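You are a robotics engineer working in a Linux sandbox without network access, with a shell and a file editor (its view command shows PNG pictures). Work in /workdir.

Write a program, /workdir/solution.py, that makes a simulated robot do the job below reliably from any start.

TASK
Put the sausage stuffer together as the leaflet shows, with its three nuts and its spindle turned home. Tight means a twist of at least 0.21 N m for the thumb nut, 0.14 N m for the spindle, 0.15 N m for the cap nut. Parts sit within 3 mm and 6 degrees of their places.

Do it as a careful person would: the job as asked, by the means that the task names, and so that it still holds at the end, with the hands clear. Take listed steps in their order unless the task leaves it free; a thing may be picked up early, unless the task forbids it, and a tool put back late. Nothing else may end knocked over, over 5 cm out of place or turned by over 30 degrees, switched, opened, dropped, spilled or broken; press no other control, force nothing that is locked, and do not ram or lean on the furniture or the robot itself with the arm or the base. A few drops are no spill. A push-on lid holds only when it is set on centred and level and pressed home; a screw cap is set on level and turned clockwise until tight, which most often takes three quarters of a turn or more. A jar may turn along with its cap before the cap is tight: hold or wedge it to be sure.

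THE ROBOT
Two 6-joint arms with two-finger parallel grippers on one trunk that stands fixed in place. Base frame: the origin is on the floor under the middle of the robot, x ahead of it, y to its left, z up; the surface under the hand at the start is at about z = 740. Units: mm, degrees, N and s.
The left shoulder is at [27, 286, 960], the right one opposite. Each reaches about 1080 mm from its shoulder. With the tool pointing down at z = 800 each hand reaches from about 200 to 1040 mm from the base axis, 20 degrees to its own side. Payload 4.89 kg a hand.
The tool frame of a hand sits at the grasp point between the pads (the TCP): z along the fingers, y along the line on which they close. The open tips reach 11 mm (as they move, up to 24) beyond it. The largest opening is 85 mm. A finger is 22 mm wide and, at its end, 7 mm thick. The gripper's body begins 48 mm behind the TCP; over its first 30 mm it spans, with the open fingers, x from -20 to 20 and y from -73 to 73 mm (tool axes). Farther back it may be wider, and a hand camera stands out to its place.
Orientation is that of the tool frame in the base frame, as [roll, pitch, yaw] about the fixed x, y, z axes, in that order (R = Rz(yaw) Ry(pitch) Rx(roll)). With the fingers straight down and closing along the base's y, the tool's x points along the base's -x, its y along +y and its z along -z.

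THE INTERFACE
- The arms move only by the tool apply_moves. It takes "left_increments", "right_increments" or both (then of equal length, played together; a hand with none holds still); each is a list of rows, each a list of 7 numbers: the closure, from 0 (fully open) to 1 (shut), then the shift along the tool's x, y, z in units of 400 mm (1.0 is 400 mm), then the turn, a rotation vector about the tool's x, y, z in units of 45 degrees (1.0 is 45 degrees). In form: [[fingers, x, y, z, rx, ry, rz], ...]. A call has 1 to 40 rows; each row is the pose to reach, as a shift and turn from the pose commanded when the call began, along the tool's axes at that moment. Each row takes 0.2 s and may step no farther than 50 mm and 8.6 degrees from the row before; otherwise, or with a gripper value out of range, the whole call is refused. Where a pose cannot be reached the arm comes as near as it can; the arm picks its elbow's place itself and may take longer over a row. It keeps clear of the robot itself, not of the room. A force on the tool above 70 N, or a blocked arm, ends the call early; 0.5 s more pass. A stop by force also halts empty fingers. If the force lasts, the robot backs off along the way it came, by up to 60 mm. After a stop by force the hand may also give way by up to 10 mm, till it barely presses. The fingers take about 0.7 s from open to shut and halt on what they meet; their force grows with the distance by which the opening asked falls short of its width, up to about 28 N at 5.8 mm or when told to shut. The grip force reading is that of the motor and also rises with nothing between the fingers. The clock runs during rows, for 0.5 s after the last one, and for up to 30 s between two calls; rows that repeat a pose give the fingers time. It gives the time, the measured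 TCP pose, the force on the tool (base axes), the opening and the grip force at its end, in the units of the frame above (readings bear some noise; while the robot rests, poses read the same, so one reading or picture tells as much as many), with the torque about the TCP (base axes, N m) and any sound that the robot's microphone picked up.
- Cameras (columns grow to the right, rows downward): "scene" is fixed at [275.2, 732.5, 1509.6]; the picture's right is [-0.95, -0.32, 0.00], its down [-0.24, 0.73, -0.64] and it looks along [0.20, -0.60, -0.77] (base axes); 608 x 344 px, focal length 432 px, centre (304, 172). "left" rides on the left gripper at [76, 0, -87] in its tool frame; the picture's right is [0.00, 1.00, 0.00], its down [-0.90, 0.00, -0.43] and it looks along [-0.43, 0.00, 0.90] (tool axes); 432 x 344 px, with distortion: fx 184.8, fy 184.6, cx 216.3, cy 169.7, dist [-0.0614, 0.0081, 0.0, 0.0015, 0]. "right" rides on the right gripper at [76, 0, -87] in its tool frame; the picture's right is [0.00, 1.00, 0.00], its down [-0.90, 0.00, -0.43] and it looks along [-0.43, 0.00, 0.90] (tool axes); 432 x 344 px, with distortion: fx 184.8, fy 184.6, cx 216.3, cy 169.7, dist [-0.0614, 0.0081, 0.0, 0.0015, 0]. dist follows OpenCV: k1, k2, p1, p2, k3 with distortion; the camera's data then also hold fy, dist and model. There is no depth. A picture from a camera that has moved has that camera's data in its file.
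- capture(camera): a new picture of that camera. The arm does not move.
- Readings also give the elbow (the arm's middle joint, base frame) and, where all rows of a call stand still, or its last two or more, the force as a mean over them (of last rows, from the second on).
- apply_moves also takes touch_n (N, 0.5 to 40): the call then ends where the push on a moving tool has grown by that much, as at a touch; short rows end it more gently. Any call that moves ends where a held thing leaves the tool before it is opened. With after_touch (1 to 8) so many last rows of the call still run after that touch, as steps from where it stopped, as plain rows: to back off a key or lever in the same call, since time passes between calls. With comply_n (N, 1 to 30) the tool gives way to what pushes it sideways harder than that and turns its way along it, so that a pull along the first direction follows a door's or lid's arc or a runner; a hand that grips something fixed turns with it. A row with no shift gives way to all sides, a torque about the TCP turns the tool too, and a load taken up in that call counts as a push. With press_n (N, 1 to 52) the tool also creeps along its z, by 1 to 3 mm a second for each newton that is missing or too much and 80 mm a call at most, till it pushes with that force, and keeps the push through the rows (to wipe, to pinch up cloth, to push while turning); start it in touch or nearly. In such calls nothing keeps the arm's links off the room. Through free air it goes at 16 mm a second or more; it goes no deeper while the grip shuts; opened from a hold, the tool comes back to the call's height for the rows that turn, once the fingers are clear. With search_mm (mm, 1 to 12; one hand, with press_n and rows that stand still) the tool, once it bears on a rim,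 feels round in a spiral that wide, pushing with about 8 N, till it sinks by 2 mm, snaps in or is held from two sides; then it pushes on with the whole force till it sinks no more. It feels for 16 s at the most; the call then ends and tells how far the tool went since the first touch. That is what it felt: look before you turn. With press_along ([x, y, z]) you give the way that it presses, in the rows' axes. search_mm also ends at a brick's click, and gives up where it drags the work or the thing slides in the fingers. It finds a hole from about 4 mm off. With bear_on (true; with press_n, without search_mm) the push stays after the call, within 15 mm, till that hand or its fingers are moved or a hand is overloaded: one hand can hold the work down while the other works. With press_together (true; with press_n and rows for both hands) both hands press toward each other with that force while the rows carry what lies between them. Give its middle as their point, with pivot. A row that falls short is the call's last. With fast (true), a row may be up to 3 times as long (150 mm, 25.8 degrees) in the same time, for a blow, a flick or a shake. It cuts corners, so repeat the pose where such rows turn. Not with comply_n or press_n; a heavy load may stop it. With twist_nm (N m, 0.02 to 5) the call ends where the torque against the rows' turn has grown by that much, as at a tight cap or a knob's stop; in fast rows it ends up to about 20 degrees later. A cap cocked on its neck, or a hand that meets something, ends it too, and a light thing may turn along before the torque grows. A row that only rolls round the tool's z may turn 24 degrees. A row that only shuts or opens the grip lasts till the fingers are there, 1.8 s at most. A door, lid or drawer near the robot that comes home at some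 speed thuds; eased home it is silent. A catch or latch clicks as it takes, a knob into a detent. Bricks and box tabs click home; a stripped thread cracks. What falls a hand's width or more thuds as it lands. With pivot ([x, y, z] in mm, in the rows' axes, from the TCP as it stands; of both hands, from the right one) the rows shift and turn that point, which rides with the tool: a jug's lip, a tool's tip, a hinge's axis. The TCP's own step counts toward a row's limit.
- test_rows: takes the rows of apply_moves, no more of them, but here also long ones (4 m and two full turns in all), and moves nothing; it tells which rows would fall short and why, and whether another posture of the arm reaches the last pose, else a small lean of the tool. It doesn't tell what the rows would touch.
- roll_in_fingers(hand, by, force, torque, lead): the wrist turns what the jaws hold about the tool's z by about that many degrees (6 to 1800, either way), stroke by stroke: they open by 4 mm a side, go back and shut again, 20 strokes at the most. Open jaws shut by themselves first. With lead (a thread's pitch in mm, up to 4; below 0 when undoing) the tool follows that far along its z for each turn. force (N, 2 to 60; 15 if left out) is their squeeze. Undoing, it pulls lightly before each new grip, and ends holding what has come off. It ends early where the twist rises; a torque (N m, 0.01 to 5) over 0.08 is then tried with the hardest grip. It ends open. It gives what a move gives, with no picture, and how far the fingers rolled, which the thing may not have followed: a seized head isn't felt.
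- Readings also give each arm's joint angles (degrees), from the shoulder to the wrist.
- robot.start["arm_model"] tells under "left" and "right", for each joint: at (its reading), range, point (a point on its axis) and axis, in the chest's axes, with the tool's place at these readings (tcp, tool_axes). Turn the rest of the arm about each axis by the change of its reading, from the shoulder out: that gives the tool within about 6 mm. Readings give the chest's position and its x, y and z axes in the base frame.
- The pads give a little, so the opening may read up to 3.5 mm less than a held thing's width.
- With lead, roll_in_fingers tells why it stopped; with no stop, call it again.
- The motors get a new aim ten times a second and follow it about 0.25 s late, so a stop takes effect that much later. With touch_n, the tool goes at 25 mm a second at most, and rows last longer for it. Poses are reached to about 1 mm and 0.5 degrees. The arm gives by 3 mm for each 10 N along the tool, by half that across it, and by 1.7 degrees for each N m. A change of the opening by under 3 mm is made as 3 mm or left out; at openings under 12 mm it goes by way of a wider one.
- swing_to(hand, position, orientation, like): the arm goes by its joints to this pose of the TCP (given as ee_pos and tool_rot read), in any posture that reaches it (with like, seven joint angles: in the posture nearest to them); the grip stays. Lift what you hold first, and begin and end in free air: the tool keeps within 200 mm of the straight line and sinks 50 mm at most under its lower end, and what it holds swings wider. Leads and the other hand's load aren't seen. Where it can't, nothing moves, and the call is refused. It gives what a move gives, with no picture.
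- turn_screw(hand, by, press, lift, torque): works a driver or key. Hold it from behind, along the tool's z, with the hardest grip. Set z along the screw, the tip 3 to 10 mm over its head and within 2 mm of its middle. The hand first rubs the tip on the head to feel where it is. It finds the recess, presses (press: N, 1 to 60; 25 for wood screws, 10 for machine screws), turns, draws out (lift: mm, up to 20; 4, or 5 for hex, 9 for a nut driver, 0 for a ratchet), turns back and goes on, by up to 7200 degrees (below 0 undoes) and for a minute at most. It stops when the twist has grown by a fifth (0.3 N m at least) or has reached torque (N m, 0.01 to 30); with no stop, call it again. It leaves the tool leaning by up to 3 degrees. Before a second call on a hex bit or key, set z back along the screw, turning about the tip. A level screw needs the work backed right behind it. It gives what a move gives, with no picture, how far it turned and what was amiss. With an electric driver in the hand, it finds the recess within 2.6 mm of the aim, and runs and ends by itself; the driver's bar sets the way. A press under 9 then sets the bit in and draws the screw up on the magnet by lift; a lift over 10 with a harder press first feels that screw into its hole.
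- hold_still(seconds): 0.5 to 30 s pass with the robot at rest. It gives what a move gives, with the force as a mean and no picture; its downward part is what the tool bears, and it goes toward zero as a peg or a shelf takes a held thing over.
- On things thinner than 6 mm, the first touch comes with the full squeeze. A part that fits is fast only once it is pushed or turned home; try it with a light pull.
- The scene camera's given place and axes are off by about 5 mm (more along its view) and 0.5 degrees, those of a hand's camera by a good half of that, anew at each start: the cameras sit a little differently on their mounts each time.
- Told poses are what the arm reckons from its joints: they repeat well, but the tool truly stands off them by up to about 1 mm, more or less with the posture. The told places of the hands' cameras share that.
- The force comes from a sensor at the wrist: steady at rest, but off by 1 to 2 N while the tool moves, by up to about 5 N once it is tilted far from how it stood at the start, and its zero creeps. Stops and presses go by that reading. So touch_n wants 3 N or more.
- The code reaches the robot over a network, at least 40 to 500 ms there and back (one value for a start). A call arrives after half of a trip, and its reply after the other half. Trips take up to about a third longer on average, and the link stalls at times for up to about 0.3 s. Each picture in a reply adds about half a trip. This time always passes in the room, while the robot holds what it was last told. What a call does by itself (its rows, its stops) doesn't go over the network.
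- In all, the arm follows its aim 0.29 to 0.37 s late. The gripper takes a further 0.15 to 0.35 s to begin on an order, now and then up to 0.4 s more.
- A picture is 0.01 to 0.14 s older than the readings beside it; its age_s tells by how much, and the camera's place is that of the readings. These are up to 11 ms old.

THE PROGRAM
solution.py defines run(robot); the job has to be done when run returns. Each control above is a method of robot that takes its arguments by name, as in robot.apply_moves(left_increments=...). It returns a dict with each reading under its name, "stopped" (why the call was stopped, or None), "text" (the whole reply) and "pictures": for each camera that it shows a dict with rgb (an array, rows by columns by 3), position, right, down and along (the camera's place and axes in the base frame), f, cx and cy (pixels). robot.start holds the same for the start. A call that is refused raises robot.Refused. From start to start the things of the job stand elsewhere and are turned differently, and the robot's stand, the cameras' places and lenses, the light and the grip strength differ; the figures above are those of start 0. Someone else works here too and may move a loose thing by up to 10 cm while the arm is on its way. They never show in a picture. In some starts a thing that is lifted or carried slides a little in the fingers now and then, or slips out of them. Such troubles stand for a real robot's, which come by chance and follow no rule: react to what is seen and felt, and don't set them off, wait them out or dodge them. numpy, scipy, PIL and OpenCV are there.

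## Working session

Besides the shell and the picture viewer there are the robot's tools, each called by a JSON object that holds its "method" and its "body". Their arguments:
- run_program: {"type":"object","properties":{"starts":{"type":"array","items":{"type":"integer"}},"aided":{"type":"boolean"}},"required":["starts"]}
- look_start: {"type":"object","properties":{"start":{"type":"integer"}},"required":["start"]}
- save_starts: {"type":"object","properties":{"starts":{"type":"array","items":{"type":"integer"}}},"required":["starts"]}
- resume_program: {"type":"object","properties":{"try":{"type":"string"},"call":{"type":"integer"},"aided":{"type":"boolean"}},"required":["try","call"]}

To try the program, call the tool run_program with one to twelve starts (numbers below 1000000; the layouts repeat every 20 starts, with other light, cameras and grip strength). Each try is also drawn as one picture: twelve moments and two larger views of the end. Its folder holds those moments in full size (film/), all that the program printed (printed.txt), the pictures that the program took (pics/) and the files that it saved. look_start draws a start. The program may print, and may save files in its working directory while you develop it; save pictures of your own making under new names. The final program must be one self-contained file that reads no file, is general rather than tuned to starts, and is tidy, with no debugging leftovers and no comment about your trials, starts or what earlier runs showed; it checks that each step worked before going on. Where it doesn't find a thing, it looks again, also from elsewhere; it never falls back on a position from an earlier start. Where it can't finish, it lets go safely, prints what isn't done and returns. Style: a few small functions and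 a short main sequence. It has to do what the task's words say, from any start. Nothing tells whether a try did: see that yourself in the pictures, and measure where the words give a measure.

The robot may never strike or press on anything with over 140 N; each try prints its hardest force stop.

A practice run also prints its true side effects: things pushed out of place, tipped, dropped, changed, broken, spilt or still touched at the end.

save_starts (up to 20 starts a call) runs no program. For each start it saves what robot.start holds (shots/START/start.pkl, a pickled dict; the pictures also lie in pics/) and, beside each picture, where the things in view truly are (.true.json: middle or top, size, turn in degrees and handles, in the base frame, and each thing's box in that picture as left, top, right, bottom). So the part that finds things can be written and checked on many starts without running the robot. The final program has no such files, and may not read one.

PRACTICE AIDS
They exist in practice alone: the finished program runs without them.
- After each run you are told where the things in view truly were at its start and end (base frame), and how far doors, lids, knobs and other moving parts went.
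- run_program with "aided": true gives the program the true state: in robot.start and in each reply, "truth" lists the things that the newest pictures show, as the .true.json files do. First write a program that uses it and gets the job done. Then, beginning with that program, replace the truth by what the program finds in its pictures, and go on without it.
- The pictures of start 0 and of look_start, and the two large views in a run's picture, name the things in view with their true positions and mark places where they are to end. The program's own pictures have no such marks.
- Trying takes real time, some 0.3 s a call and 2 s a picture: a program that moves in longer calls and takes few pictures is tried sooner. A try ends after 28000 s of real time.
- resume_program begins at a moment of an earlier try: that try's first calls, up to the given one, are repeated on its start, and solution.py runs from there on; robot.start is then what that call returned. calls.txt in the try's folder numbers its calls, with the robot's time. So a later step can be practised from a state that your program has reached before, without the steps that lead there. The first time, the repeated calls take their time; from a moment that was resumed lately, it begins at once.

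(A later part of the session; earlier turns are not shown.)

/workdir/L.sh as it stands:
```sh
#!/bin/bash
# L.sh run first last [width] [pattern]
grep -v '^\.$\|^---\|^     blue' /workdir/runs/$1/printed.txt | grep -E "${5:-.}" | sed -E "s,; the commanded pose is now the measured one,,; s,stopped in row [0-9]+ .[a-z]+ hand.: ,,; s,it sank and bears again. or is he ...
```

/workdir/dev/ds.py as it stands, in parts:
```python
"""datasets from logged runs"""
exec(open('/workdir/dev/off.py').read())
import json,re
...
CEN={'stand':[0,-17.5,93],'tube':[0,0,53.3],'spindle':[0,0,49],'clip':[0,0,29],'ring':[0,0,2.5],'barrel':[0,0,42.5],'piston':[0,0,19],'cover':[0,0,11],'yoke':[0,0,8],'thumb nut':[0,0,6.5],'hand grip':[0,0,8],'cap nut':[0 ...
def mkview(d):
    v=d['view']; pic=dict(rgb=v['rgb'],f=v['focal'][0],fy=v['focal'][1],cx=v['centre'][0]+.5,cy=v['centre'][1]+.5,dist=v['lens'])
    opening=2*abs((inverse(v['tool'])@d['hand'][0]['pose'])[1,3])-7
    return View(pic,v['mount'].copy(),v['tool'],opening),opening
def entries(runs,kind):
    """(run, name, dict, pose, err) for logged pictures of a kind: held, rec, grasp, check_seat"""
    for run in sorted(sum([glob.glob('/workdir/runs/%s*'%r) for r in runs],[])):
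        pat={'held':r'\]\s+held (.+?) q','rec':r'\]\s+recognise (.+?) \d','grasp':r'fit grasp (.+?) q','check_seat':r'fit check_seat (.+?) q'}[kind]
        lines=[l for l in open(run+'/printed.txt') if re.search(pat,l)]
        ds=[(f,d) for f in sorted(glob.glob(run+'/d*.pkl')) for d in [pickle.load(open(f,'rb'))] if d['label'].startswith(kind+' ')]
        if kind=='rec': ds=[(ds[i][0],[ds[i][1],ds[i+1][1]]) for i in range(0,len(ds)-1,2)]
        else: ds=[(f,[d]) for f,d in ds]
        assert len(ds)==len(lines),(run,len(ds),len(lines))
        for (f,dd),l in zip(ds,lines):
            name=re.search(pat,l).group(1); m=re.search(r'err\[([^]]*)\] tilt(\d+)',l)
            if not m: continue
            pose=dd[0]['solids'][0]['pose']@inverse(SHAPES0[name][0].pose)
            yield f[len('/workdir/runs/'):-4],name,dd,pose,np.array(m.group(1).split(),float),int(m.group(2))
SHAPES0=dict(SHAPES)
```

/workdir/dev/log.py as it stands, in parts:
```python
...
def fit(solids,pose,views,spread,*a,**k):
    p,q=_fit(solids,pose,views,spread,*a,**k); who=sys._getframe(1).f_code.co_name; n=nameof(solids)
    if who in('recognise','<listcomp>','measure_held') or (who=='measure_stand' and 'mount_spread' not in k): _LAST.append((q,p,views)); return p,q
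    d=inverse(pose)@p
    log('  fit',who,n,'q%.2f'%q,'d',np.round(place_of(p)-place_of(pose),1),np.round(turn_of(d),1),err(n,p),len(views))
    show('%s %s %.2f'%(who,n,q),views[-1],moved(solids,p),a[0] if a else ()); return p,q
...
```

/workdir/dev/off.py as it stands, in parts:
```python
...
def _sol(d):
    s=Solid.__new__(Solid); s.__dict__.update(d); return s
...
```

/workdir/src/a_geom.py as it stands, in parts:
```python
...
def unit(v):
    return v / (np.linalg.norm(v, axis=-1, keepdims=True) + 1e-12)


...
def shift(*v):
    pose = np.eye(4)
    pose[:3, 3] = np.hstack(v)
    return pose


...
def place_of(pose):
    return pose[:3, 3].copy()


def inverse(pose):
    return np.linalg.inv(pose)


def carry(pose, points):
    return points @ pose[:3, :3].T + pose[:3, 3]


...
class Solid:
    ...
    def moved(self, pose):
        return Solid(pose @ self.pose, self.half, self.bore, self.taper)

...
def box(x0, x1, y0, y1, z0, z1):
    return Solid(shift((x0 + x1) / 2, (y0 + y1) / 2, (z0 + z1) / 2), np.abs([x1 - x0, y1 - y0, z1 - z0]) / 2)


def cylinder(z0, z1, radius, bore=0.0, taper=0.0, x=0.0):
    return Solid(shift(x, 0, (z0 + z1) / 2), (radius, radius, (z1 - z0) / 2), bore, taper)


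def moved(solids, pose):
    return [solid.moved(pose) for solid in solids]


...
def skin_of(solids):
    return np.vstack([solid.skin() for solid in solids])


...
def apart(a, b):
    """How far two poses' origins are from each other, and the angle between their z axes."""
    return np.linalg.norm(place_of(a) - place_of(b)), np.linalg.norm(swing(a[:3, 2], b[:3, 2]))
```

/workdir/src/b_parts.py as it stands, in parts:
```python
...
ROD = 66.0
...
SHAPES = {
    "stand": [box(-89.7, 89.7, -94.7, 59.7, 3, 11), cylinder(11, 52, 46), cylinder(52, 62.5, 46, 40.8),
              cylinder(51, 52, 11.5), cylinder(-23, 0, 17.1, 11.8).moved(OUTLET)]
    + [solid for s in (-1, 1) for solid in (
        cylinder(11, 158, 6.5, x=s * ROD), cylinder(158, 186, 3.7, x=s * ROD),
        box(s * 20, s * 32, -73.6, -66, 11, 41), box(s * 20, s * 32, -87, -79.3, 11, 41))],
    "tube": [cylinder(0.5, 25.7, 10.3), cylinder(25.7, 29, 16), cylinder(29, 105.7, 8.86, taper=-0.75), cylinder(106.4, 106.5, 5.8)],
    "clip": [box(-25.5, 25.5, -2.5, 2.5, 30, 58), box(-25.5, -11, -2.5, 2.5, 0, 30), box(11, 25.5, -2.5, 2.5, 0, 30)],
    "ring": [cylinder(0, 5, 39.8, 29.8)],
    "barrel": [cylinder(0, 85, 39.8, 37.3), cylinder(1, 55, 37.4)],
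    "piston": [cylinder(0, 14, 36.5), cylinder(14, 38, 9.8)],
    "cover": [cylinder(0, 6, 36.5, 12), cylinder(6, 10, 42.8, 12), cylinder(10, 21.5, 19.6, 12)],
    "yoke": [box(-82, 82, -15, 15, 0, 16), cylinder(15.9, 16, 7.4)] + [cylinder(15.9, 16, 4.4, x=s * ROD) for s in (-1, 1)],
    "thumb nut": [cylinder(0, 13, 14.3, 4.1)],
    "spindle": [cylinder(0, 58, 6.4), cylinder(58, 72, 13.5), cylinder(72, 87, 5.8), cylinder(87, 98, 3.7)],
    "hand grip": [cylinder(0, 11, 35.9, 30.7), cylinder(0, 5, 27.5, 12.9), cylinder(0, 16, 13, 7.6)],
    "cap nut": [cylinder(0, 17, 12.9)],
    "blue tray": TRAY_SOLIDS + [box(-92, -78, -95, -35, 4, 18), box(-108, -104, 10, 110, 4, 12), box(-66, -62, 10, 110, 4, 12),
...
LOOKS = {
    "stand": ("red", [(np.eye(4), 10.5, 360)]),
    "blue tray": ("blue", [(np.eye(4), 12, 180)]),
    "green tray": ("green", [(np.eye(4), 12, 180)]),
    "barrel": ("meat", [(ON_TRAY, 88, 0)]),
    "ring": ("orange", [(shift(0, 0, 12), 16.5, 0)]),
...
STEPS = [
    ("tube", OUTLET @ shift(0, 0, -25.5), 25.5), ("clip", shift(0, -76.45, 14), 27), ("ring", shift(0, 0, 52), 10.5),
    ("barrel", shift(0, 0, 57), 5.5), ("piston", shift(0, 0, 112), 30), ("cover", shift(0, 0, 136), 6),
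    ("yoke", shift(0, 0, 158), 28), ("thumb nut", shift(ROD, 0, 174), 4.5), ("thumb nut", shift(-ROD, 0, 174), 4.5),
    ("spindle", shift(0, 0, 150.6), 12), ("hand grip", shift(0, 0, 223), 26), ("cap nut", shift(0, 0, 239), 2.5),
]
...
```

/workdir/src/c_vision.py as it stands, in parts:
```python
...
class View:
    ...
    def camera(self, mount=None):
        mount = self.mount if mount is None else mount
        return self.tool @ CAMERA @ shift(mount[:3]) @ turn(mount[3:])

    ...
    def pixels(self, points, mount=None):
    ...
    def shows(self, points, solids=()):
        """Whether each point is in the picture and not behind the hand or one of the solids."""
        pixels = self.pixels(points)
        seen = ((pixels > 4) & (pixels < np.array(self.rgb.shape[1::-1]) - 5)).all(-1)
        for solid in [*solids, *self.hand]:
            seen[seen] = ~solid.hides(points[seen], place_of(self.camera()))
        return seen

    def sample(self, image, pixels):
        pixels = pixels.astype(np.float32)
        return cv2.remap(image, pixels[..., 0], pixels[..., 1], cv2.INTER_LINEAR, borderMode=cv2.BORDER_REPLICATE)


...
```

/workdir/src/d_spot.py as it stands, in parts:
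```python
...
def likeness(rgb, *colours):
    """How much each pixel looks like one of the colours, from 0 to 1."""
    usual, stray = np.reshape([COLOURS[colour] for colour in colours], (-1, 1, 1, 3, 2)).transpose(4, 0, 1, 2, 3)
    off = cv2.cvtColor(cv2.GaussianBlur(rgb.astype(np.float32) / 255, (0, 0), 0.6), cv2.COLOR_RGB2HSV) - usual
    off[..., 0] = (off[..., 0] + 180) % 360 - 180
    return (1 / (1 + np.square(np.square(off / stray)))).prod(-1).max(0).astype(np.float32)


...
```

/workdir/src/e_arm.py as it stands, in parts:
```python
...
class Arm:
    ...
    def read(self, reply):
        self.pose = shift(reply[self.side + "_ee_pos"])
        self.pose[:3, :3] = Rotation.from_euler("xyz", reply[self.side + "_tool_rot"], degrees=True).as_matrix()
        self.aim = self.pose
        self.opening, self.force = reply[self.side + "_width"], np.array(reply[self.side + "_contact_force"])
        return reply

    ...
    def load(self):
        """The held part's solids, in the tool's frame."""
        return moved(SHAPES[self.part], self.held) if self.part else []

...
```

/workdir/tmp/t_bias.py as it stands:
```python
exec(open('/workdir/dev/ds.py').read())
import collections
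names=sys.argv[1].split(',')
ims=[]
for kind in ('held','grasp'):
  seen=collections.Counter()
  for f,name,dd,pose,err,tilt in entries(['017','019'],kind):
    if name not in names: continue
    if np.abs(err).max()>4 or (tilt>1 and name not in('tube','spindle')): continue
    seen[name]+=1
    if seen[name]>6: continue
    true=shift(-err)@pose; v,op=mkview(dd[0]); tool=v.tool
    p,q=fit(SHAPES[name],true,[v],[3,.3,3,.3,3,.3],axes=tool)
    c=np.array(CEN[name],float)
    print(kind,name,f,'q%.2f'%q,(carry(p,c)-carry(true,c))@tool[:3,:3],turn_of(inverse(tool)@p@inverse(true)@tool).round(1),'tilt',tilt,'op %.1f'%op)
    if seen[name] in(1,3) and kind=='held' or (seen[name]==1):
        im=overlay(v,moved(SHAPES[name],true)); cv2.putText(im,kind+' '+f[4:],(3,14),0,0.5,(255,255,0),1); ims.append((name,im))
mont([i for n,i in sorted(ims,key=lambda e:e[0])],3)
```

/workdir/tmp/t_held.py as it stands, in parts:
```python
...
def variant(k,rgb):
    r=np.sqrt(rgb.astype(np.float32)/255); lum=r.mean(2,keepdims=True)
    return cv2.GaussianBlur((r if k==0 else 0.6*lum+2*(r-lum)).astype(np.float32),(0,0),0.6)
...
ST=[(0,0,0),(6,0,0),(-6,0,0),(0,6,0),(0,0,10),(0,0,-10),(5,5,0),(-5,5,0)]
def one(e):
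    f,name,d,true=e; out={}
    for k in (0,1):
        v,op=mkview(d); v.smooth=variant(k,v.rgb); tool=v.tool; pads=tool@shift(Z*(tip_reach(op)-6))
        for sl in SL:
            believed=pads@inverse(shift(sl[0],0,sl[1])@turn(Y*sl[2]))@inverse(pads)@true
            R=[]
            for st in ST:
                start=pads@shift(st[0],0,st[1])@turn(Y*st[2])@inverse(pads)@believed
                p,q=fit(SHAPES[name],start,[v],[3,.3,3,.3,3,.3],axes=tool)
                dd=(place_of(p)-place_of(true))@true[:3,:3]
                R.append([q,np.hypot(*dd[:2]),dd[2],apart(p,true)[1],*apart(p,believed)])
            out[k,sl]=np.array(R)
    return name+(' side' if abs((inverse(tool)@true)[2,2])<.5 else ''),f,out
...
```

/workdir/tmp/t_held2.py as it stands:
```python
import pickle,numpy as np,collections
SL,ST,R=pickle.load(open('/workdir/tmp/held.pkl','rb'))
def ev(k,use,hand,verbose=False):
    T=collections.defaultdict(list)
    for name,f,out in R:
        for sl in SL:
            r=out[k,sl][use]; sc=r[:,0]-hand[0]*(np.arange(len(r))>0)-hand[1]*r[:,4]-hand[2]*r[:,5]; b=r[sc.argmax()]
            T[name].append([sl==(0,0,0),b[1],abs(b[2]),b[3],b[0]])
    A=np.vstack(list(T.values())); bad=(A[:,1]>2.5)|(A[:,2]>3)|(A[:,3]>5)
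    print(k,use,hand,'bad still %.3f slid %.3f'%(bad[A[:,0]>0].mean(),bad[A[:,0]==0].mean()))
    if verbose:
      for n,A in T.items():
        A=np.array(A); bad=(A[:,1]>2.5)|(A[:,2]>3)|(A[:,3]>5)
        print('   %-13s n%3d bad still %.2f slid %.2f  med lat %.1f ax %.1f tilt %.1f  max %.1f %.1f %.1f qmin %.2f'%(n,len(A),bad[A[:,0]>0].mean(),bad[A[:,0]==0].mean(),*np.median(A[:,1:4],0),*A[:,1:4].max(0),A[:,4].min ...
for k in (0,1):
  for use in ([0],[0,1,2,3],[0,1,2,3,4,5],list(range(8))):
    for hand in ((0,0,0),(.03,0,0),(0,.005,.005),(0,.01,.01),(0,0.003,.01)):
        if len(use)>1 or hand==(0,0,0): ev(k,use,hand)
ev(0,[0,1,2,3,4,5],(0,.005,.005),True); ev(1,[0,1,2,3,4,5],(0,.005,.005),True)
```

```bash
cd /workdir && python3 - <<'E'
exec(open('/workdir/dev/off.py').read())
pickle.dump({n:s[0].pose for n,s in SHAPES.items()},open('tmp/first_old.pkl','wb'))
p='dev/ds.py'; s=open(p).read()
s=s.replace("pose=dd[0]['solids'][0]['pose']@inverse(SHAPES0[name][0].pose)","pose=dd[0]['pose'] if 'pose' in dd[0] else dd[0]['solids'][0]['pose']@inverse(FIRST[name])")
s=s.replace("SHAPES0=dict(SHAPES)","FIRST=pickle.load(open('/workdir/tmp/first_old.pkl','rb'))")
open(p,'w').write(s)
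p='src/b_parts.py'; s=open(p).read()
def rep(a,b):
    global s
    assert a in s,a
    s=s.replace(a,b)
rep('[cylinder(0.5, 25.7, 10.3), cylinder(25.7, 29, 16), cylinder(29, 105.7, 8.86, taper=-0.75), cylinder(106.4, 106.5, 5.8)]','[cylinder(0, 25.7, 10), cylinder(25.7, 29, 15.8), cylinder(29, 104.3, 8.85, taper=-0.7), cylinder(106.4, 106.5, 5.8)]')
rep('[box(-25.5, 25.5, -2.5, 2.5, 30, 58), box(-25.5, -11, -2.5, 2.5, 0, 30), box(11, 25.5, -2.5, 2.5, 0, 30)]','[box(-25.5, 25.5, -2.5, 2.5, 30, 57), box(-25.5, -11, -2.5, 2.5, 2, 30), box(11, 25.5, -2.5, 2.5, 2, 30)]')
rep('[cylinder(0, 5, 39.8, 29.8)]','[cylinder(0.8, 4.6, 39.9, 30.1)]')
rep('[cylinder(0, 85, 39.8, 37.3), cylinder(1, 55, 37.4)]','[cylinder(0, 84, 40.1, 37), cylinder(1, 54.3, 37.1)]')
rep('[cylinder(0, 14, 36.5), cylinder(14, 38, 9.8)]','[cylinder(0.3, 13.4, 36.5), cylinder(13.4, 35.5, 10.9)]')
rep('[box(-82, 82, -15, 15, 0, 16), cylinder(15.9, 16, 7.4)] + [cylinder(15.9, 16, 4.4, x=s * ROD) for s in (-1, 1)]','[box(-81.7, 81.7, -14.8, 14.8, 0, 15.7), cylinder(15.6, 15.7, 7.4)] + [cylinder(15.6, 15.7, 4.4, x=s * ROD) for s in (-1, 1)]')
rep('[cylinder(0, 13, 14.3, 4.1)]','[cylinder(-0.3, 12.6, 13.95, 4.1, taper=-0.1)]')
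rep('[cylinder(0, 58, 6.4), cylinder(58, 72, 13.5), cylinder(72, 87, 5.8), cylinder(87, 98, 3.7)]','[cylinder(0, 58.7, 6.8), cylinder(58.7, 72, 13), cylinder(72, 86, 5.8), cylinder(86, 97.4, 3.8)]')
rep('[cylinder(0, 17, 12.9)]','[cylinder(0.9, 16.2, 12.9, taper=-0.1)]')
open(p,'w').write(s)
E
sed -i 's/for k in (0,1):/for k in (0,):/' tmp/t_held.py tmp/t_held2.py; sed -i 's/; ev(1,.*//' tmp/t_held2.py; python3 tmp/t_held.py; python3 tmp/t_held2.py; python3 tmp/t_bias.py clip,tube | head -12
```

```text
Counter({'tube': 22, 'clip': 19, 'hand grip': 10, 'ring': 7, 'barrel': 6, 'thumb nut': 6, 'spindle': 5, 'piston': 4, 'cover': 4, 'yoke': 4, 'cap nut': 4}) 74
0 [0] (0, 0, 0) bad still 0.014 slid 0.631
0 [0, 1, 2, 3] (0, 0, 0) bad still 0.068 slid 0.194
0 [0, 1, 2, 3] (0.03, 0, 0) bad still 0.027 slid 0.207
0 [0, 1, 2, 3] (0, 0.005, 0.005) bad still 0.054 slid 0.209
0 [0, 1, 2, 3] (0, 0.01, 0.01) bad still 0.027 slid 0.216
0 [0, 1, 2, 3] (0, 0.003, 0.01) bad still 0.054 slid 0.196
0 [0, 1, 2, 3, 4, 5] (0, 0, 0) bad still 0.122 slid 0.155
0 [0, 1, 2, 3, 4, 5] (0.03, 0, 0) bad still 0.054 slid 0.158
0 [0, 1, 2, 3, 4, 5] (0, 0.005, 0.005) bad still 0.068 slid 0.158
0 [0, 1, 2, 3, 4, 5] (0, 0.01, 0.01) bad still 0.027 slid 0.189
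0 [0, 1, 2, 3, 4, 5] (0, 0.003, 0.01) bad still 0.054 slid 0.160
0 [0, 1, 2, 3, 4, 5, 6, 7] (0, 0, 0) bad still 0.149 slid 0.126
0 [0, 1, 2, 3, 4, 5, 6, 7] (0.03, 0, 0) bad still 0.068 slid 0.124
0 [0, 1, 2, 3, 4, 5, 6, 7] (0, 0.005, 0.005) bad still 0.081 slid 0.142
0 [0, 1, 2, 3, 4, 5, 6, 7] (0, 0.01, 0.01) bad still 0.041 slid 0.176
0 [0, 1, 2, 3, 4, 5, 6, 7] (0, 0.003, 0.01) bad still 0.081 slid 0.140
0 [0, 1, 2, 3, 4, 5] (0, 0.005, 0.005) bad still 0.068 slid 0.158
   tube side     n 91 bad still 0.00 slid 0.19  med lat 1.5 ax 0.6 tilt 0.7  max 6.7 2.6 5.8 qmin 0.53
   clip          n 84 bad still 0.42 slid 0.56  med lat 1.8 ax 1.5 tilt 1.4  max 16.7 8.3 16.4 qmin 0.59
   ring          n 49 bad still 0.00 slid 0.00  med lat 0.4 ax 0.7 tilt 0.5  max 1.0 1.5 2.9 qmin 0.69
   barrel        n 42 bad still 0.00 slid 0.03  med lat 0.5 ax 0.8 tilt 0.2  max 3.8 2.7 2.2 qmin 0.54
   piston        n 28 bad still 0.00 slid 0.04  med lat 0.5 ax 0.3 tilt 0.3  max 3.0 1.6 1.2 qmin 0.52
   cover         n 28 bad still 0.00 slid 0.04  med lat 0.4 ax 0.6 tilt 0.3  max 1.7 2.0 8.0 qmin 0.42
   yoke          n 28 bad still 0.00 slid 0.04  med lat 0.5 ax 0.2 tilt 0.2  max 4.3 2.7 2.3 qmin 0.58
   thumb nut     n 42 bad still 0.00 slid 0.00  med lat 0.8 ax 0.3 tilt 1.1  max 1.7 1.7 3.4 qmin 0.75
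   spindle       n 28 bad still 0.00 slid 0.00  med lat 1.3 ax 0.4 tilt 0.4  max 2.2 1.4 2.4 qmin 0.67
   hand grip     n 63 bad still 0.00 slid 0.09  med lat 0.5 ax 0.7 tilt 0.7  max 3.9 3.7 7.8 qmin 0.37
   cap nut       n 28 bad still 0.00 slid 0.17  med lat 0.9 ax 0.3 tilt 1.9  max 1.9 1.6 10.3 qmin 0.74
   spindle side  n  7 bad still 0.00 slid 0.33  med lat 1.5 ax 0.6 tilt 1.0  max 7.4 8.7 10.4 qmin 0.59
held tube 017_start0/d006 q0.58 [-0.23  0.12  2.29] [-0.  -0.9  0.1] tilt 6 op 17.9
held tube 017_start0/d008 q0.63 [-0.01  0.67  2.58] [-0.  -1.   0.2] tilt 6 op 17.9
held clip 017_start0/d013 q0.68 [ 3.25  0.35 -1.06] [0.2 2.2 0.1] tilt 0 op 4.7
held clip 017_start0/d015 q0.72 [0.29 0.45 0.5 ] [0.2 0.  0.1] tilt 1 op 4.7
held tube 017_start19/d006 q0.66 [ 0.49 -0.13  0.91] [0.  0.5 0.1] tilt 5 op 18.2
held tube 017_start19/d009 q0.66 [0.33 0.19 2.  ] [ 0.  -0.6 -0.1] tilt 5 op 18.2
held clip 017_start19/d014 q0.72 [ 0.19 -0.44 -0.27] [-0.1  0.3 -0.1] tilt 0 op 5.0
held clip 017_start19/d032 q0.61 [ 0.79 -0.71 -1.61] [ 0.2 -1.1 -0.2] tilt 1 op 5.0
held tube 017_start2/d006 q0.69 [-0.92  0.66 -2.14] [-0.   0.1  0.1] tilt 10 op 17.6
held tube 017_start2/d008 q0.66 [ 1.33  0.37 -1.7 ] [ 0.  -1.9 -0.1] tilt 10 op 17.6
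held clip 017_start2/d018 q0.77 [-0.54  0.64 -1.39] [-0.   0.8 -0. ] tilt 1 op 4.8
held clip 017_start2/d019 q0.73 [ 0.72  0.85 -1.99] [ 0.3 -0.4 -0. ] tilt 1 op 4.8
```

View /workdir/tmp/a.png

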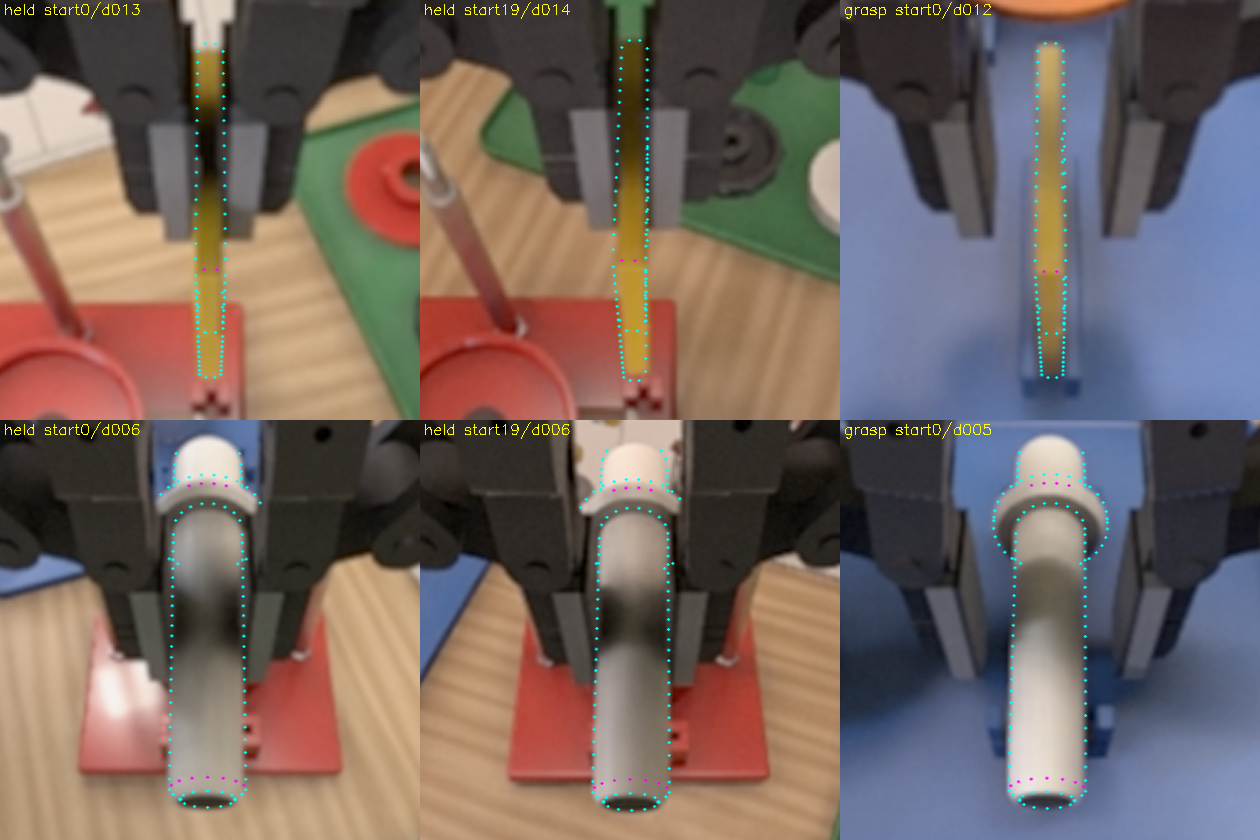

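```bash
cd /workdir && python3 - <<'E'
s=open('tmp/t_held.py').read()
s=s.replace("for k in (0,):\n        v,op=mkview(d); v.smooth=variant(k,v.rgb);","for k in KS:\n        v,op=mkview(d); setup(k);")
s=s.replace("def one(e):","""_ve=visible_edges; PW=[0]; CL=SHAPES['clip']
def visible_edges(view,solids,others):
    p,a,w=_ve(view,solids,others)
    if len(p):
        b=w/((a@a.T)**8@w)**PW[0]; w=b*w.sum()/b.sum()
    return p,a,w
def setup(k):
    PW[0]=[0,.5,1][k%3]; SHAPES['clip']=CL if k<3 else [box(-25.5,25.5,-2.5,2.5,1,57.5)]
KS=range(6)
EE=[e for e in E if e[1] in('clip','spindle')]+[e for e in EE if e[1]=='tube']
def one(e):""")
s=s.replace("for k in KS:","for k in (KS if name=='clip' else range(3)):")
open('tmp/t_held3.py','w').write(s)
E
python3 tmp/t_held3.py; cat > tmp/t_held4.py <<'E'
import pickle,numpy as np,collections
SL,ST,R=pickle.load(open('/workdir/tmp/held.pkl','rb'))
for name in sorted({r[0] for r in R}):
  for k in range(6):
    row=[]
    for use,hand in (([0,1,2,3],(0,.005,.005)),([0,1,2,3,6,7],(0,.005,.005)),([0,1,2,3,6,7],(0,.01,.02)),(list(range(8)),(0,.005,.01)),(list(range(8)),(0,.01,.02))):
        A=[]
        for n,f,out in R:
            if n!=name or (k,SL[0]) not in out: continue
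            for sl in SL[:-1]:
                r=out[k,sl][use]; sc=r[:,0]-hand[0]*(np.arange(len(r))>0)-hand[1]*r[:,4]-hand[2]*r[:,5]; b=r[sc.argmax()]
                A.append([sl==(0,0,0),b[1],abs(b[2]),b[3],b[0]])
        if not A: continue
        A=np.array(A); bad=(A[:,1]>2.5)|(A[:,2]>3)|(A[:,3]>5)
        row.append('%.2f/%.2f (%4.1f)'%(bad[A[:,0]>0].mean(),bad[A[:,0]==0].mean(),A[:,1].max()))
    if row: print('%-13s'%name,k,' | '.join(row))
E
python3 tmp/t_held4.py
```

```text
Counter({'tube': 22, 'clip': 19, 'hand grip': 10, 'ring': 7, 'barrel': 6, 'thumb nut': 6, 'spindle': 5, 'piston': 4, 'cover': 4, 'yoke': 4, 'cap nut': 4}) 74
clip          0 0.26/0.57 (15.4) | 0.21/0.57 (14.9) | 0.11/0.60 (15.5) | 0.32/0.55 (15.4) | 0.11/0.60 (15.5)
clip          1 0.26/0.54 (12.9) | 0.16/0.48 (12.5) | 0.16/0.56 (12.5) | 0.16/0.45 (12.5) | 0.16/0.56 (12.5)
clip          2 0.26/0.51 (13.4) | 0.32/0.46 (10.8) | 0.16/0.54 (13.3) | 0.26/0.46 (13.3) | 0.16/0.54 (13.3)
clip          3 0.21/0.61 (12.8) | 0.32/0.61 (14.5) | 0.16/0.65 (12.8) | 0.37/0.62 (12.8) | 0.16/0.65 (12.8)
clip          4 0.21/0.45 (13.1) | 0.21/0.47 (13.1) | 0.21/0.55 (13.4) | 0.32/0.45 (12.2) | 0.21/0.55 (13.4)
clip          5 0.16/0.45 (13.1) | 0.26/0.43 ( 8.1) | 0.26/0.46 (10.8) | 0.26/0.42 ( 7.6) | 0.26/0.46 (10.8)
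spindle       0 0.00/0.05 ( 2.5) | 0.00/0.00 ( 2.2) | 0.00/0.00 ( 2.2) | 0.00/0.00 ( 2.2) | 0.00/0.00 ( 2.2)
spindle       1 0.00/0.00 ( 2.3) | 0.00/0.00 ( 1.9) | 0.00/0.00 ( 1.9) | 0.00/0.00 ( 1.9) | 0.00/0.00 ( 1.9)
spindle       2 0.00/0.00 ( 2.3) | 0.00/0.00 ( 1.9) | 0.00/0.00 ( 2.0) | 0.00/0.00 ( 1.9) | 0.00/0.00 ( 2.0)
spindle side  0 0.00/0.20 ( 2.8) | 1.00/0.40 ( 2.9) | 1.00/0.40 ( 2.9) | 1.00/0.40 ( 5.7) | 1.00/0.40 ( 2.9)
spindle side  1 0.00/0.40 ( 2.7) | 1.00/0.60 ( 2.9) | 1.00/0.60 ( 4.7) | 1.00/0.60 ( 2.9) | 1.00/0.60 ( 4.7)
spindle side  2 0.00/0.40 ( 5.5) | 1.00/0.40 ( 2.9) | 1.00/0.40 ( 5.5) | 1.00/0.40 ( 5.5) | 1.00/0.40 ( 5.5)
tube side     0 0.00/0.25 ( 6.7) | 0.00/0.17 ( 6.0) | 0.00/0.20 ( 6.0) | 0.00/0.14 ( 6.0) | 0.00/0.20 ( 6.0)
tube side     1 0.00/0.28 ( 6.7) | 0.00/0.18 ( 6.1) | 0.00/0.18 ( 6.1) | 0.00/0.18 ( 6.1) | 0.00/0.18 ( 6.1)
tube side     2 0.00/0.29 ( 7.4) | 0.00/0.18 ( 6.3) | 0.00/0.18 (10.4) | 0.00/0.18 ( 6.4) | 0.00/0.18 (10.4)
```

```bash
cd /workdir && cat > tmp/t_cs.py <<'E'
exec(open('/workdir/dev/ds.py').read())
import collections
R=collections.defaultdict(list)
for f,name,dd,pose,err,tilt in entries(['017','019'],'check_seat'):
    d=dd[0]; v,op=mkview(d); others=[_sol(h) for h in d['others']]
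    stand=others[0].pose@inverse(SHAPES['stand'][0].pose)
    seat=min((stand@s for n,s,_ in STEPS if n==name),key=lambda s:apart(s,pose)[0])
    c=np.array(CEN[name],float); true=carry(pose,c)-err; te=carry(seat,c)-true
    if np.abs(te).max()>2.5: print('not seated',f,name,te); continue
    row=[]
    for off in ([0,0,0],[0,0,-5.5],[3,0,-5.5],[0,-3,-5.5],[0,0,-12]):
        s=seat@shift(off)
        best=None
        for up in (0,6):
            p,q=fit(SHAPES[name],s@shift(Z*up),[v],[1.5,1.5,3,3,3,1],others,axes=seat)
            if best is None or q>best[1]+.03: best=p,q
        p,q=best
        row+=[np.linalg.norm(carry(p,c)-carry(s,c)),apart(p,s)[1],q]
    R[name].append(row)
for n,r in R.items():
    r=np.array(r); ok=lambda k:((r[:,3*k]<3)&(r[:,3*k+1]<5)&(r[:,3*k+2]>.3))
    print('%-10s n%2d'%(n,len(r)),'accept',[round(ok(k).mean(),2) for k in range(5)],'pos off',r[:,0].max().round(1),'tilt',r[:,1].max().round(1),'q',r[:,2].min().round(2),' neg q(acc)',[r[ok(k),3*k+2].round(2).tolist()[:4] for k in (1,2,4)])
E
python3 tmp/t_cs.py
```

```text
not seated 017_start2/d011 tube [2.88 0.55 3.48]
not seated 017_start2/d020 clip [0.98 0.25 2.51]
tube       n10 accept [np.float64(1.0), np.float64(0.0), np.float64(0.0), np.float64(0.0), np.float64(0.5)] pos off 1.7 tilt 3.3 q 0.7  neg q(acc) [[], [], [0.57, 0.51, 0.6, 0.57]]
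clip       n 6 accept [np.float64(1.0), np.float64(0.5), np.float64(0.5), np.float64(0.33), np.float64(0.5)] pos off 2.2 tilt 1.5 q 0.66  neg q(acc) [[0.78, 0.81, 0.64], [0.85, 0.67, 0.83], [0.77, 0.82, 0.82]]
ring       n 6 accept [np.float64(1.0), np.float64(0.0), np.float64(0.0), np.float64(0.0), np.float64(0.0)] pos off 2.5 tilt 4.3 q 0.71  neg q(acc) [[], [], []]
barrel     n 7 accept [np.float64(1.0), np.float64(0.43), np.float64(0.29), np.float64(0.29), np.float64(0.0)] pos off 2.2 tilt 2.1 q 0.62  neg q(acc) [[0.58, 0.55, 0.6], [0.57, 0.59], []]
piston     n 2 accept [np.float64(1.0), np.float64(0.0), np.float64(0.0), np.float64(0.0), np.float64(0.0)] pos off 0.9 tilt 0.6 q 0.46  neg q(acc) [[], [], []]
cover      n 2 accept [np.float64(1.0), np.float64(0.0), np.float64(0.0), np.float64(0.0), np.float64(0.0)] pos off 1.1 tilt 1.2 q 0.7  neg q(acc) [[], [], []]
yoke       n 2 accept [np.float64(1.0), np.float64(0.0), np.float64(0.0), np.float64(0.0), np.float64(0.0)] pos off 0.5 tilt 1.7 q 0.75  neg q(acc) [[], [], []]
thumb nut  n 4 accept [np.float64(1.0), np.float64(0.0), np.float64(0.5), np.float64(0.0), np.float64(0.0)] pos off 1.3 tilt 1.9 q 0.65  neg q(acc) [[], [0.74, 0.74], []]
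spindle    n 3 accept [np.float64(1.0), np.float64(0.0), np.float64(0.0), np.float64(0.0), np.float64(0.0)] pos off 1.5 tilt 1.8 q 0.69  neg q(acc) [[], [], []]
hand grip  n 2 accept [np.float64(1.0), np.float64(0.0), np.float64(0.0), np.float64(0.0), np.float64(0.0)] pos off 1.1 tilt 0.7 q 0.63  neg q(acc) [[], [], []]
cap nut    n 2 accept [np.float64(1.0), np.float64(0.0), np.float64(0.0), np.float64(0.0), np.float64(0.0)] pos off 2.4 tilt 1.2 q 0.84  neg q(acc) [[], [], []]
```

```bash
cd /workdir && cat runs/019*/printed.txt | grep -B1 "fit stand_in_place" | grep -A1 "held " | grep stand_in_place | python3 -c "
import sys,re,numpy as np
R=[]
for l in sys.stdin:
    m=re.search(r'q([\d.]+) d \[([^]]*)\] \[([^]]*)\]',l); R.append([float(m[1]),np.linalg.norm(np.array(m[2].split(),float)),abs(float(m[3].split()[2]))])
R=np.array(R); print(len(R),np.sort(R[:,0])[:8],np.sort(R[:,1])[-8:],np.sort(R[:,2])[-8:])"
cat runs/*/printed.txt | grep search_mm | sed -E 's/.*:: //; s/[-0-9.]+/N/g' | sort | uniq -c | sort -rn | head; cat runs/*/printed.txt | grep "roll_" | grep -o "stopped.*" | sed -E 's/[-0-9.]+/N/g'| sort | uniq -c; cat runs/*/printed.txt | grep -oE "(sound|heard)[^|]*" | sed -E 's/[-0-9.]+/N/g'| sort | uniq -c;  cat runs/019*/printed.txt | grep -o "stopped[^|]*" | sed -E 's/[-0-9.]+/N/g'| sort | uniq -c
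```

```text
42 [0.55 0.55 0.57 0.57 0.58 0.58 0.59 0.59] [0.72111026 0.76157731 0.80622577 1.20415946 1.2083046  1.74928557
 3.25729949 5.02891638] [0.4 0.4 0.4 0.5 0.6 0.6 0.7 0.8]
     19 the left tool went since the first touch: [N, N, N] | stopped in row N (left hand): it sank and bears again, or is held from two sides; the commanded pose is now the measured one
      9 the left tool went since the first touch: [N, N, N]
      7 the right tool went since the first touch: [N, N, N] | stopped in row N (right hand): it sank and bears again, or is held from two sides; the commanded pose is now the measured one
      2 the right tool went since the first touch: [N, N, N]
     12 stopped: the twist at the wrist rose to the torque asked for
      1 heard: thud
     10 stopped in row N (left hand): it sank and bears again, or is held from two sides; the commanded pose is now the measured one
      2 stopped in row N (left hand): the force on the tool passed its limit at N N (the readings are from after the stop); the commanded pose is now the measured one
      2 stopped in row N (left hand): the held thing left the tool; the commanded pose is now the measured one
     38 stopped in row N (left hand): touch
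      7 stopped in row N (right hand): it sank and bears again, or is held from two sides; the commanded pose is now the measured one
     37 stopped in row N (right hand): touch
      8 stopped: the twist at the wrist rose to the torque asked for
```

```bash
cd /workdir && for s in 1 4 6 7; do echo "== $s"; ./L.sh 019_start$s 1 400 170 'slipped|didn|way$|isn.t|doesn.t|Stopped|CRASH|width ring|held ring|left the|stopped' | head -24; done; tail -5 runs/019_start2/calls.txt; sed -n 139,146p runs/019_start2/calls.txt
```

```text
== 1
 #62 apply left {'touch_n': 5} p=[397.0, 152.2, 791.0] f=[0.0, 0.2, -0.5] w=18.1 :: touch
 #64 apply left {'touch_n': 5} p=[419.5, 160.3, 792.4] f=[0.1, -1.9, -3.0] w=18.1 :: touch
 #95 apply left {'touch_n': 5} p=[446.5, 167.3, 827.2] f=[0.5, 0.0, 0.5] w=4.8 :: touch
 #96 apply left {'press_n': 9, 'search_mm': 2} p=[446.6, 166.4, 827.0] f=[-0.2, 0.3, 0.8] w=4.8 :: went [0.1, -0.8, 0.0] | SANK
 #97 apply left {'touch_n': 5} p=[446.8, 166.4, 827.0] f=[-0.2, 0.2, 1.1] w=4.8 :: touch
 #99 apply left {'touch_n': 5} p=[446.0, 170.0, 826.3] f=[0.2, -0.7, 0.5] w=4.8 :: touch
 #107 apply left {'touch_n': 5} p=[446.1, 167.0, 825.7] f=[0.5, 0.1, 0.2] w=4.8 :: touch
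 #109 apply left {'touch_n': 5} p=[447.6, 167.2, 825.3] f=[-1.2, 0.5, 1.0] w=5.2 :: touch
 #110 apply left {'press_n': 9, 'search_mm': 4} p=[444.9, 166.1, 825.2] f=[1.3, 0.4, 0.0] w=5.2 :: went [-3.0, -1.1, -0.1] | SANK
 #111 apply left {'touch_n': 5} p=[445.2, 166.3, 825.2] f=[1.2, 0.1, -0.1] w=4.8 :: touch
 #121 apply left {'touch_n': 5} p=[446.6, 167.1, 825.0] f=[0.2, -0.1, -0.4] w=4.8 :: touch
 #122 apply left {'press_n': 9, 'search_mm': 2} p=[446.4, 166.6, 824.6] f=[0.9, 0.6, 1.4] w=5.2 :: went [-0.4, -0.8, -0.3] | SANK
 #123 apply left {'touch_n': 5} p=[446.4, 166.6, 824.6] f=[0.2, 0.3, 0.6] w=5.2 :: touch
 #124 apply left {'press_n': 9, 'search_mm': 4} p=[444.4, 166.9, 824.6] f=[1.8, -0.1, 0.7] w=5.2 :: went [-2.0, 0.2, -0.1] | SANK
 #125 apply left {'touch_n': 5} p=[444.8, 167.0, 824.6] f=[1.9, 0.4, 0.4] w=5.2 :: touch
the clip doesn't go into its seat
 #129 apply left {'touch_n': 4} p=[441.7, 412.0, 830.4] f=[0.3, 0.3, 0.8] w=4.8 :: touch
the clip isn't where it was seen
the clip isn't where it was seen
the clip isn't where it was seen
the clip isn't where it was seen
Stopped: the clip isn't where it was seen. Not put on: clip, ring, barrel, piston, cover, yoke, thumb nut, thumb nut, spindle, hand grip, cap nut.
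== 4
 #60 apply left {'touch_n': 5} p=[511.0, 14.3, 789.0] f=[-0.2, -0.3, 0.6] w=17.3 :: touch
 #61 apply left {'press_n': 9, 'search_mm': 2} p=[501.4, 38.5, 791.0] f=[1.0, -1.3, 0.3] w=17.3 :: went [-9.4, 23.1, 0.8] | SANK
 #62 apply left {'touch_n': 5} p=[501.3, 38.9, 791.1] f=[0.4, -0.5, 0.5] w=17.3 :: touch
 #94 apply left {'touch_n': 5} p=[484.9, 81.4, 820.4] f=[0.2, -0.2, 1.2] w=4.8 :: touch
[113 255s] width ring 0.0
the fingers didn't get the ring
[150 352s] width ring 11.2
 #151 apply left {} p=[344.8, 522.1, 867.1] f=[0.8, -0.3, 0.6] w=0.0 :: the held thing left the tool
the ring slipped out of the fingers
[187 444s] width ring 0.0
the fingers didn't get the ring
[224 534s] width ring 0.0
the fingers didn't get the ring
[261 627s] width ring 0.0
the fingers didn't get the ring
Stopped: the fingers didn't get the ring. Not put on: ring, barrel, piston, cover, yoke, thumb nut, thumb nut, spindle, hand grip, cap nut.
== 6
 #62 apply left {'touch_n': 5} p=[364.2, 264.2, 788.8] f=[0.1, 0.2, 0.9] w=17.9 :: touch
 #64 apply left {'touch_n': 5} p=[387.8, 259.5, 790.1] f=[-1.6, -0.7, 1.0] w=17.9 :: touch
 #94 apply left {'touch_n': 5} p=[413.5, 251.7, 819.7] f=[-0.5, -1.0, 1.0] w=4.8 :: touch
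[115 286s] width ring 11.2
 #116 apply left {} p=[394.9, 549.5, 780.7] f=[-4.5, -4.6, 14.7] w=0.0 :: stops so far: 1, the hardest at 70 N | the force on the tool passed its limit at 70 N (the readi
the ring slipped out of the fingers
 #150 apply left {} p=[395.2, 552.3, 780.9] f=[-1.7, -2.6, 4.7] w=0.0 :: stops so far: 2, the hardest at 70 N | the force on the tool passed its limit at 70 N (the readin
[150 384s] width ring 0.0
the fingers didn't get the ring
[187 479s] width ring 0.0
the fingers didn't get the ring
[224 576s] width ring 0.0
the fingers didn't get the ring
[259 671s] width ring 0.0
the fingers didn't get the ring
Stopped: the fingers didn't get the ring. Not put on: ring, barrel, piston, cover, yoke, thumb nut, thumb nut, spindle, hand grip, cap nut.
== 7
 #62 apply left {'touch_n': 5} p=[574.7, -31.7, 792.0] f=[0.6, -0.9, -0.5] w=18.0 :: touch
 #92 apply left {'touch_n': 5} p=[558.6, -9.6, 819.5] f=[-0.3, 0.2, 0.5] w=4.8 :: touch
[113 270s] width ring 11.3
[116 277s] held ring q0.65 [-1.3 0. 1.9] [-0.1 -3. -0. ] err[1.1 0.6 0.7] tilt1 w 11.3
 #119 apply left {} p=[491.1, 79.1, 834.4] f=[0.5, 0.1, 0.3] w=0.0 :: the held thing left the tool
the ring slipped out of the fingers
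Stopped: the ring wasn't found. Not put on: ring, barrel, piston, cover, yoke, thumb nut, thumb nut, spindle, hand grip, cap nut.
644 2096.9 s roll_in_fingers
645 2098.3 s apply_moves
646 2099.8 s apply_moves
647 2100.1 s capture
648 2104.8 s apply_moves
139 385.7 s capture
140 388.8 s apply_moves
141 390.4 s apply_moves
142 392.6 s apply_moves
143 393.9 s apply_moves
144 395.5 s apply_moves
145 395.9 s capture
146 398.3 s apply_moves
```

```bash
cd /workdir && cat > tmp/t_abs.py <<'E'
exec(open('/workdir/dev/ds.py').read())
import collections
R=collections.defaultdict(list)
def tint(name,pose,v,others):
    solids=moved(SHAPES[name],pose); pts=skin_of(solids); pts=pts[v.shows(pts+unit(place_of(v.camera())-pts)*5,solids+others)]
    return v.sample(likeness(v.rgb,LOOKS[name][0]),v.pixels(pts)[None]).mean() if len(pts) else 0
def look(name,seat,v,others):
    best=None
    for up in (0,6,12):
        p,q=fit(SHAPES[name],seat@shift(Z*up),[v],[2,2,3,3,3,1],others,axes=seat)
        if best is None or q>best[1]+.03: best=p,q
    return best[1],tint(name,best[0],v,others),apart(best[0],seat)[0]
for f,name,dd,pose,err,tilt in entries(['017','019'],'check_seat'):
    d=dd[0]; v,op=mkview(d); others=[_sol(h) for h in d['others']]
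    stand=others[0].pose@inverse(SHAPES['stand'][0].pose)
    k=min((k for k in range(12) if STEPS[k][0]==name),key=lambda k:apart(stand@STEPS[k][1],pose)[0])
    seat=stand@STEPS[k][1]
    R[name,'there'].append(look(name,seat,v,others))
    if k<11: R[STEPS[k+1][0],'absent'].append(look(STEPS[k+1][0],stand@STEPS[k+1][1],v,others+moved(SHAPES[name],seat)))
for key in sorted(R):
    r=np.array(R[key]); print('%-24s'%(key,),'q',r[:,0].round(2),'tint',r[:,1].round(2),'off',r[:,2].round(0))
E
python3 tmp/t_abs.py
```

```text
('barrel', 'absent')     q [0.26 0.33 0.27 0.34 0.4  0.29] tint [0.06 0.05 0.07 0.04 0.06 0.04] off [6. 5. 3. 2. 2. 4.]
('barrel', 'there')      q [0.61 0.7  0.67 0.67 0.79 0.67 0.69] tint [0.43 0.5  0.49 0.43 0.41 0.34 0.38] off [3. 3. 2. 1. 0. 2. 1.]
('cap nut', 'absent')    q [0.42 0.46] tint [0. 0.] off [1. 2.]
('cap nut', 'there')     q [0.89 0.85] tint [0.61 0.71] off [3. 2.]
('clip', 'absent')       q [0.36 0.36 0.42 0.44 0.4  0.34 0.46 0.45 0.52 0.42 0.41] tint [0.   0.   0.01 0.   0.   0.   0.   0.   0.   0.   0.  ] off [ 3.  4.  3.  4.  4.  3.  3.  3.  2. 14.  2.]
('clip', 'there')        q [0.82 0.85 0.82 0.85 0.81 0.67 0.84] tint [0.45 0.29 0.24 0.33 0.27 0.18 0.26] off [3. 3. 1. 1. 3. 1. 1.]
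('cover', 'absent')      q [0.31 0.48] tint [0.01 0.01] off [11. 14.]
('cover', 'there')       q [0.69 0.73] tint [0.88 0.91] off [1. 1.]
('hand grip', 'absent')  q [0.23 0.2  0.24] tint [0.14 0.09 0.05] off [1. 1. 2.]
('hand grip', 'there')   q [0.62 0.63] tint [0.54 0.74] off [1. 1.]
('piston', 'absent')     q [0.62 0.68 0.72 0.52 0.66 0.58 0.64] tint [0.03 0.02 0.03 0.02 0.03 0.01 0.03] off [17. 16. 17. 16. 16. 15. 17.]
('piston', 'there')      q [0.46 0.63] tint [0.13 0.35] off [0. 1.]
('ring', 'absent')       q [0.4  0.43 0.39 0.46 0.38 0.4  0.52] tint [0.01 0.01 0.01 0.01 0.01 0.01 0.  ] off [14.  7.  8.  7.  6.  7.  7.]
('ring', 'there')        q [0.79 0.84 0.71 0.72 0.72 0.95] tint [0.77 0.8  0.45 0.66 0.59 0.72] off [1. 1. 2. 3. 2. 2.]
('spindle', 'absent')    q [0.23 0.31] tint [0.08 0.28] off [15.  6.]
('spindle', 'there')     q [0.69 0.71 0.79] tint [0.53 0.55 0.64] off [2. 2. 1.]
('thumb nut', 'absent')  q [0.45 0.27 0.46 0.31] tint [0. 0. 0. 0.] off [2. 1. 0. 2.]
('thumb nut', 'there')   q [0.63 0.71 0.68 0.76] tint [0.33 0.36 0.45 0.57] off [2. 1. 1. 1.]
('tube', 'there')        q [0.75 0.78 0.89 0.69 0.75 0.76 0.86 0.8  0.81 0.7  0.73] tint [0.43 0.31 0.18 0.34 0.33 0.34 0.18 0.35 0.54 0.37 0.35] off [2. 2. 2. 1. 1. 2. 2. 3. 4. 3. 2.]
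('yoke', 'absent')       q [0.27 0.32] tint [0.42 0.49] off [0. 2.]
('yoke', 'there')        q [0.78 0.75] tint [0.51 0.8 ] off [0. 0.]
```

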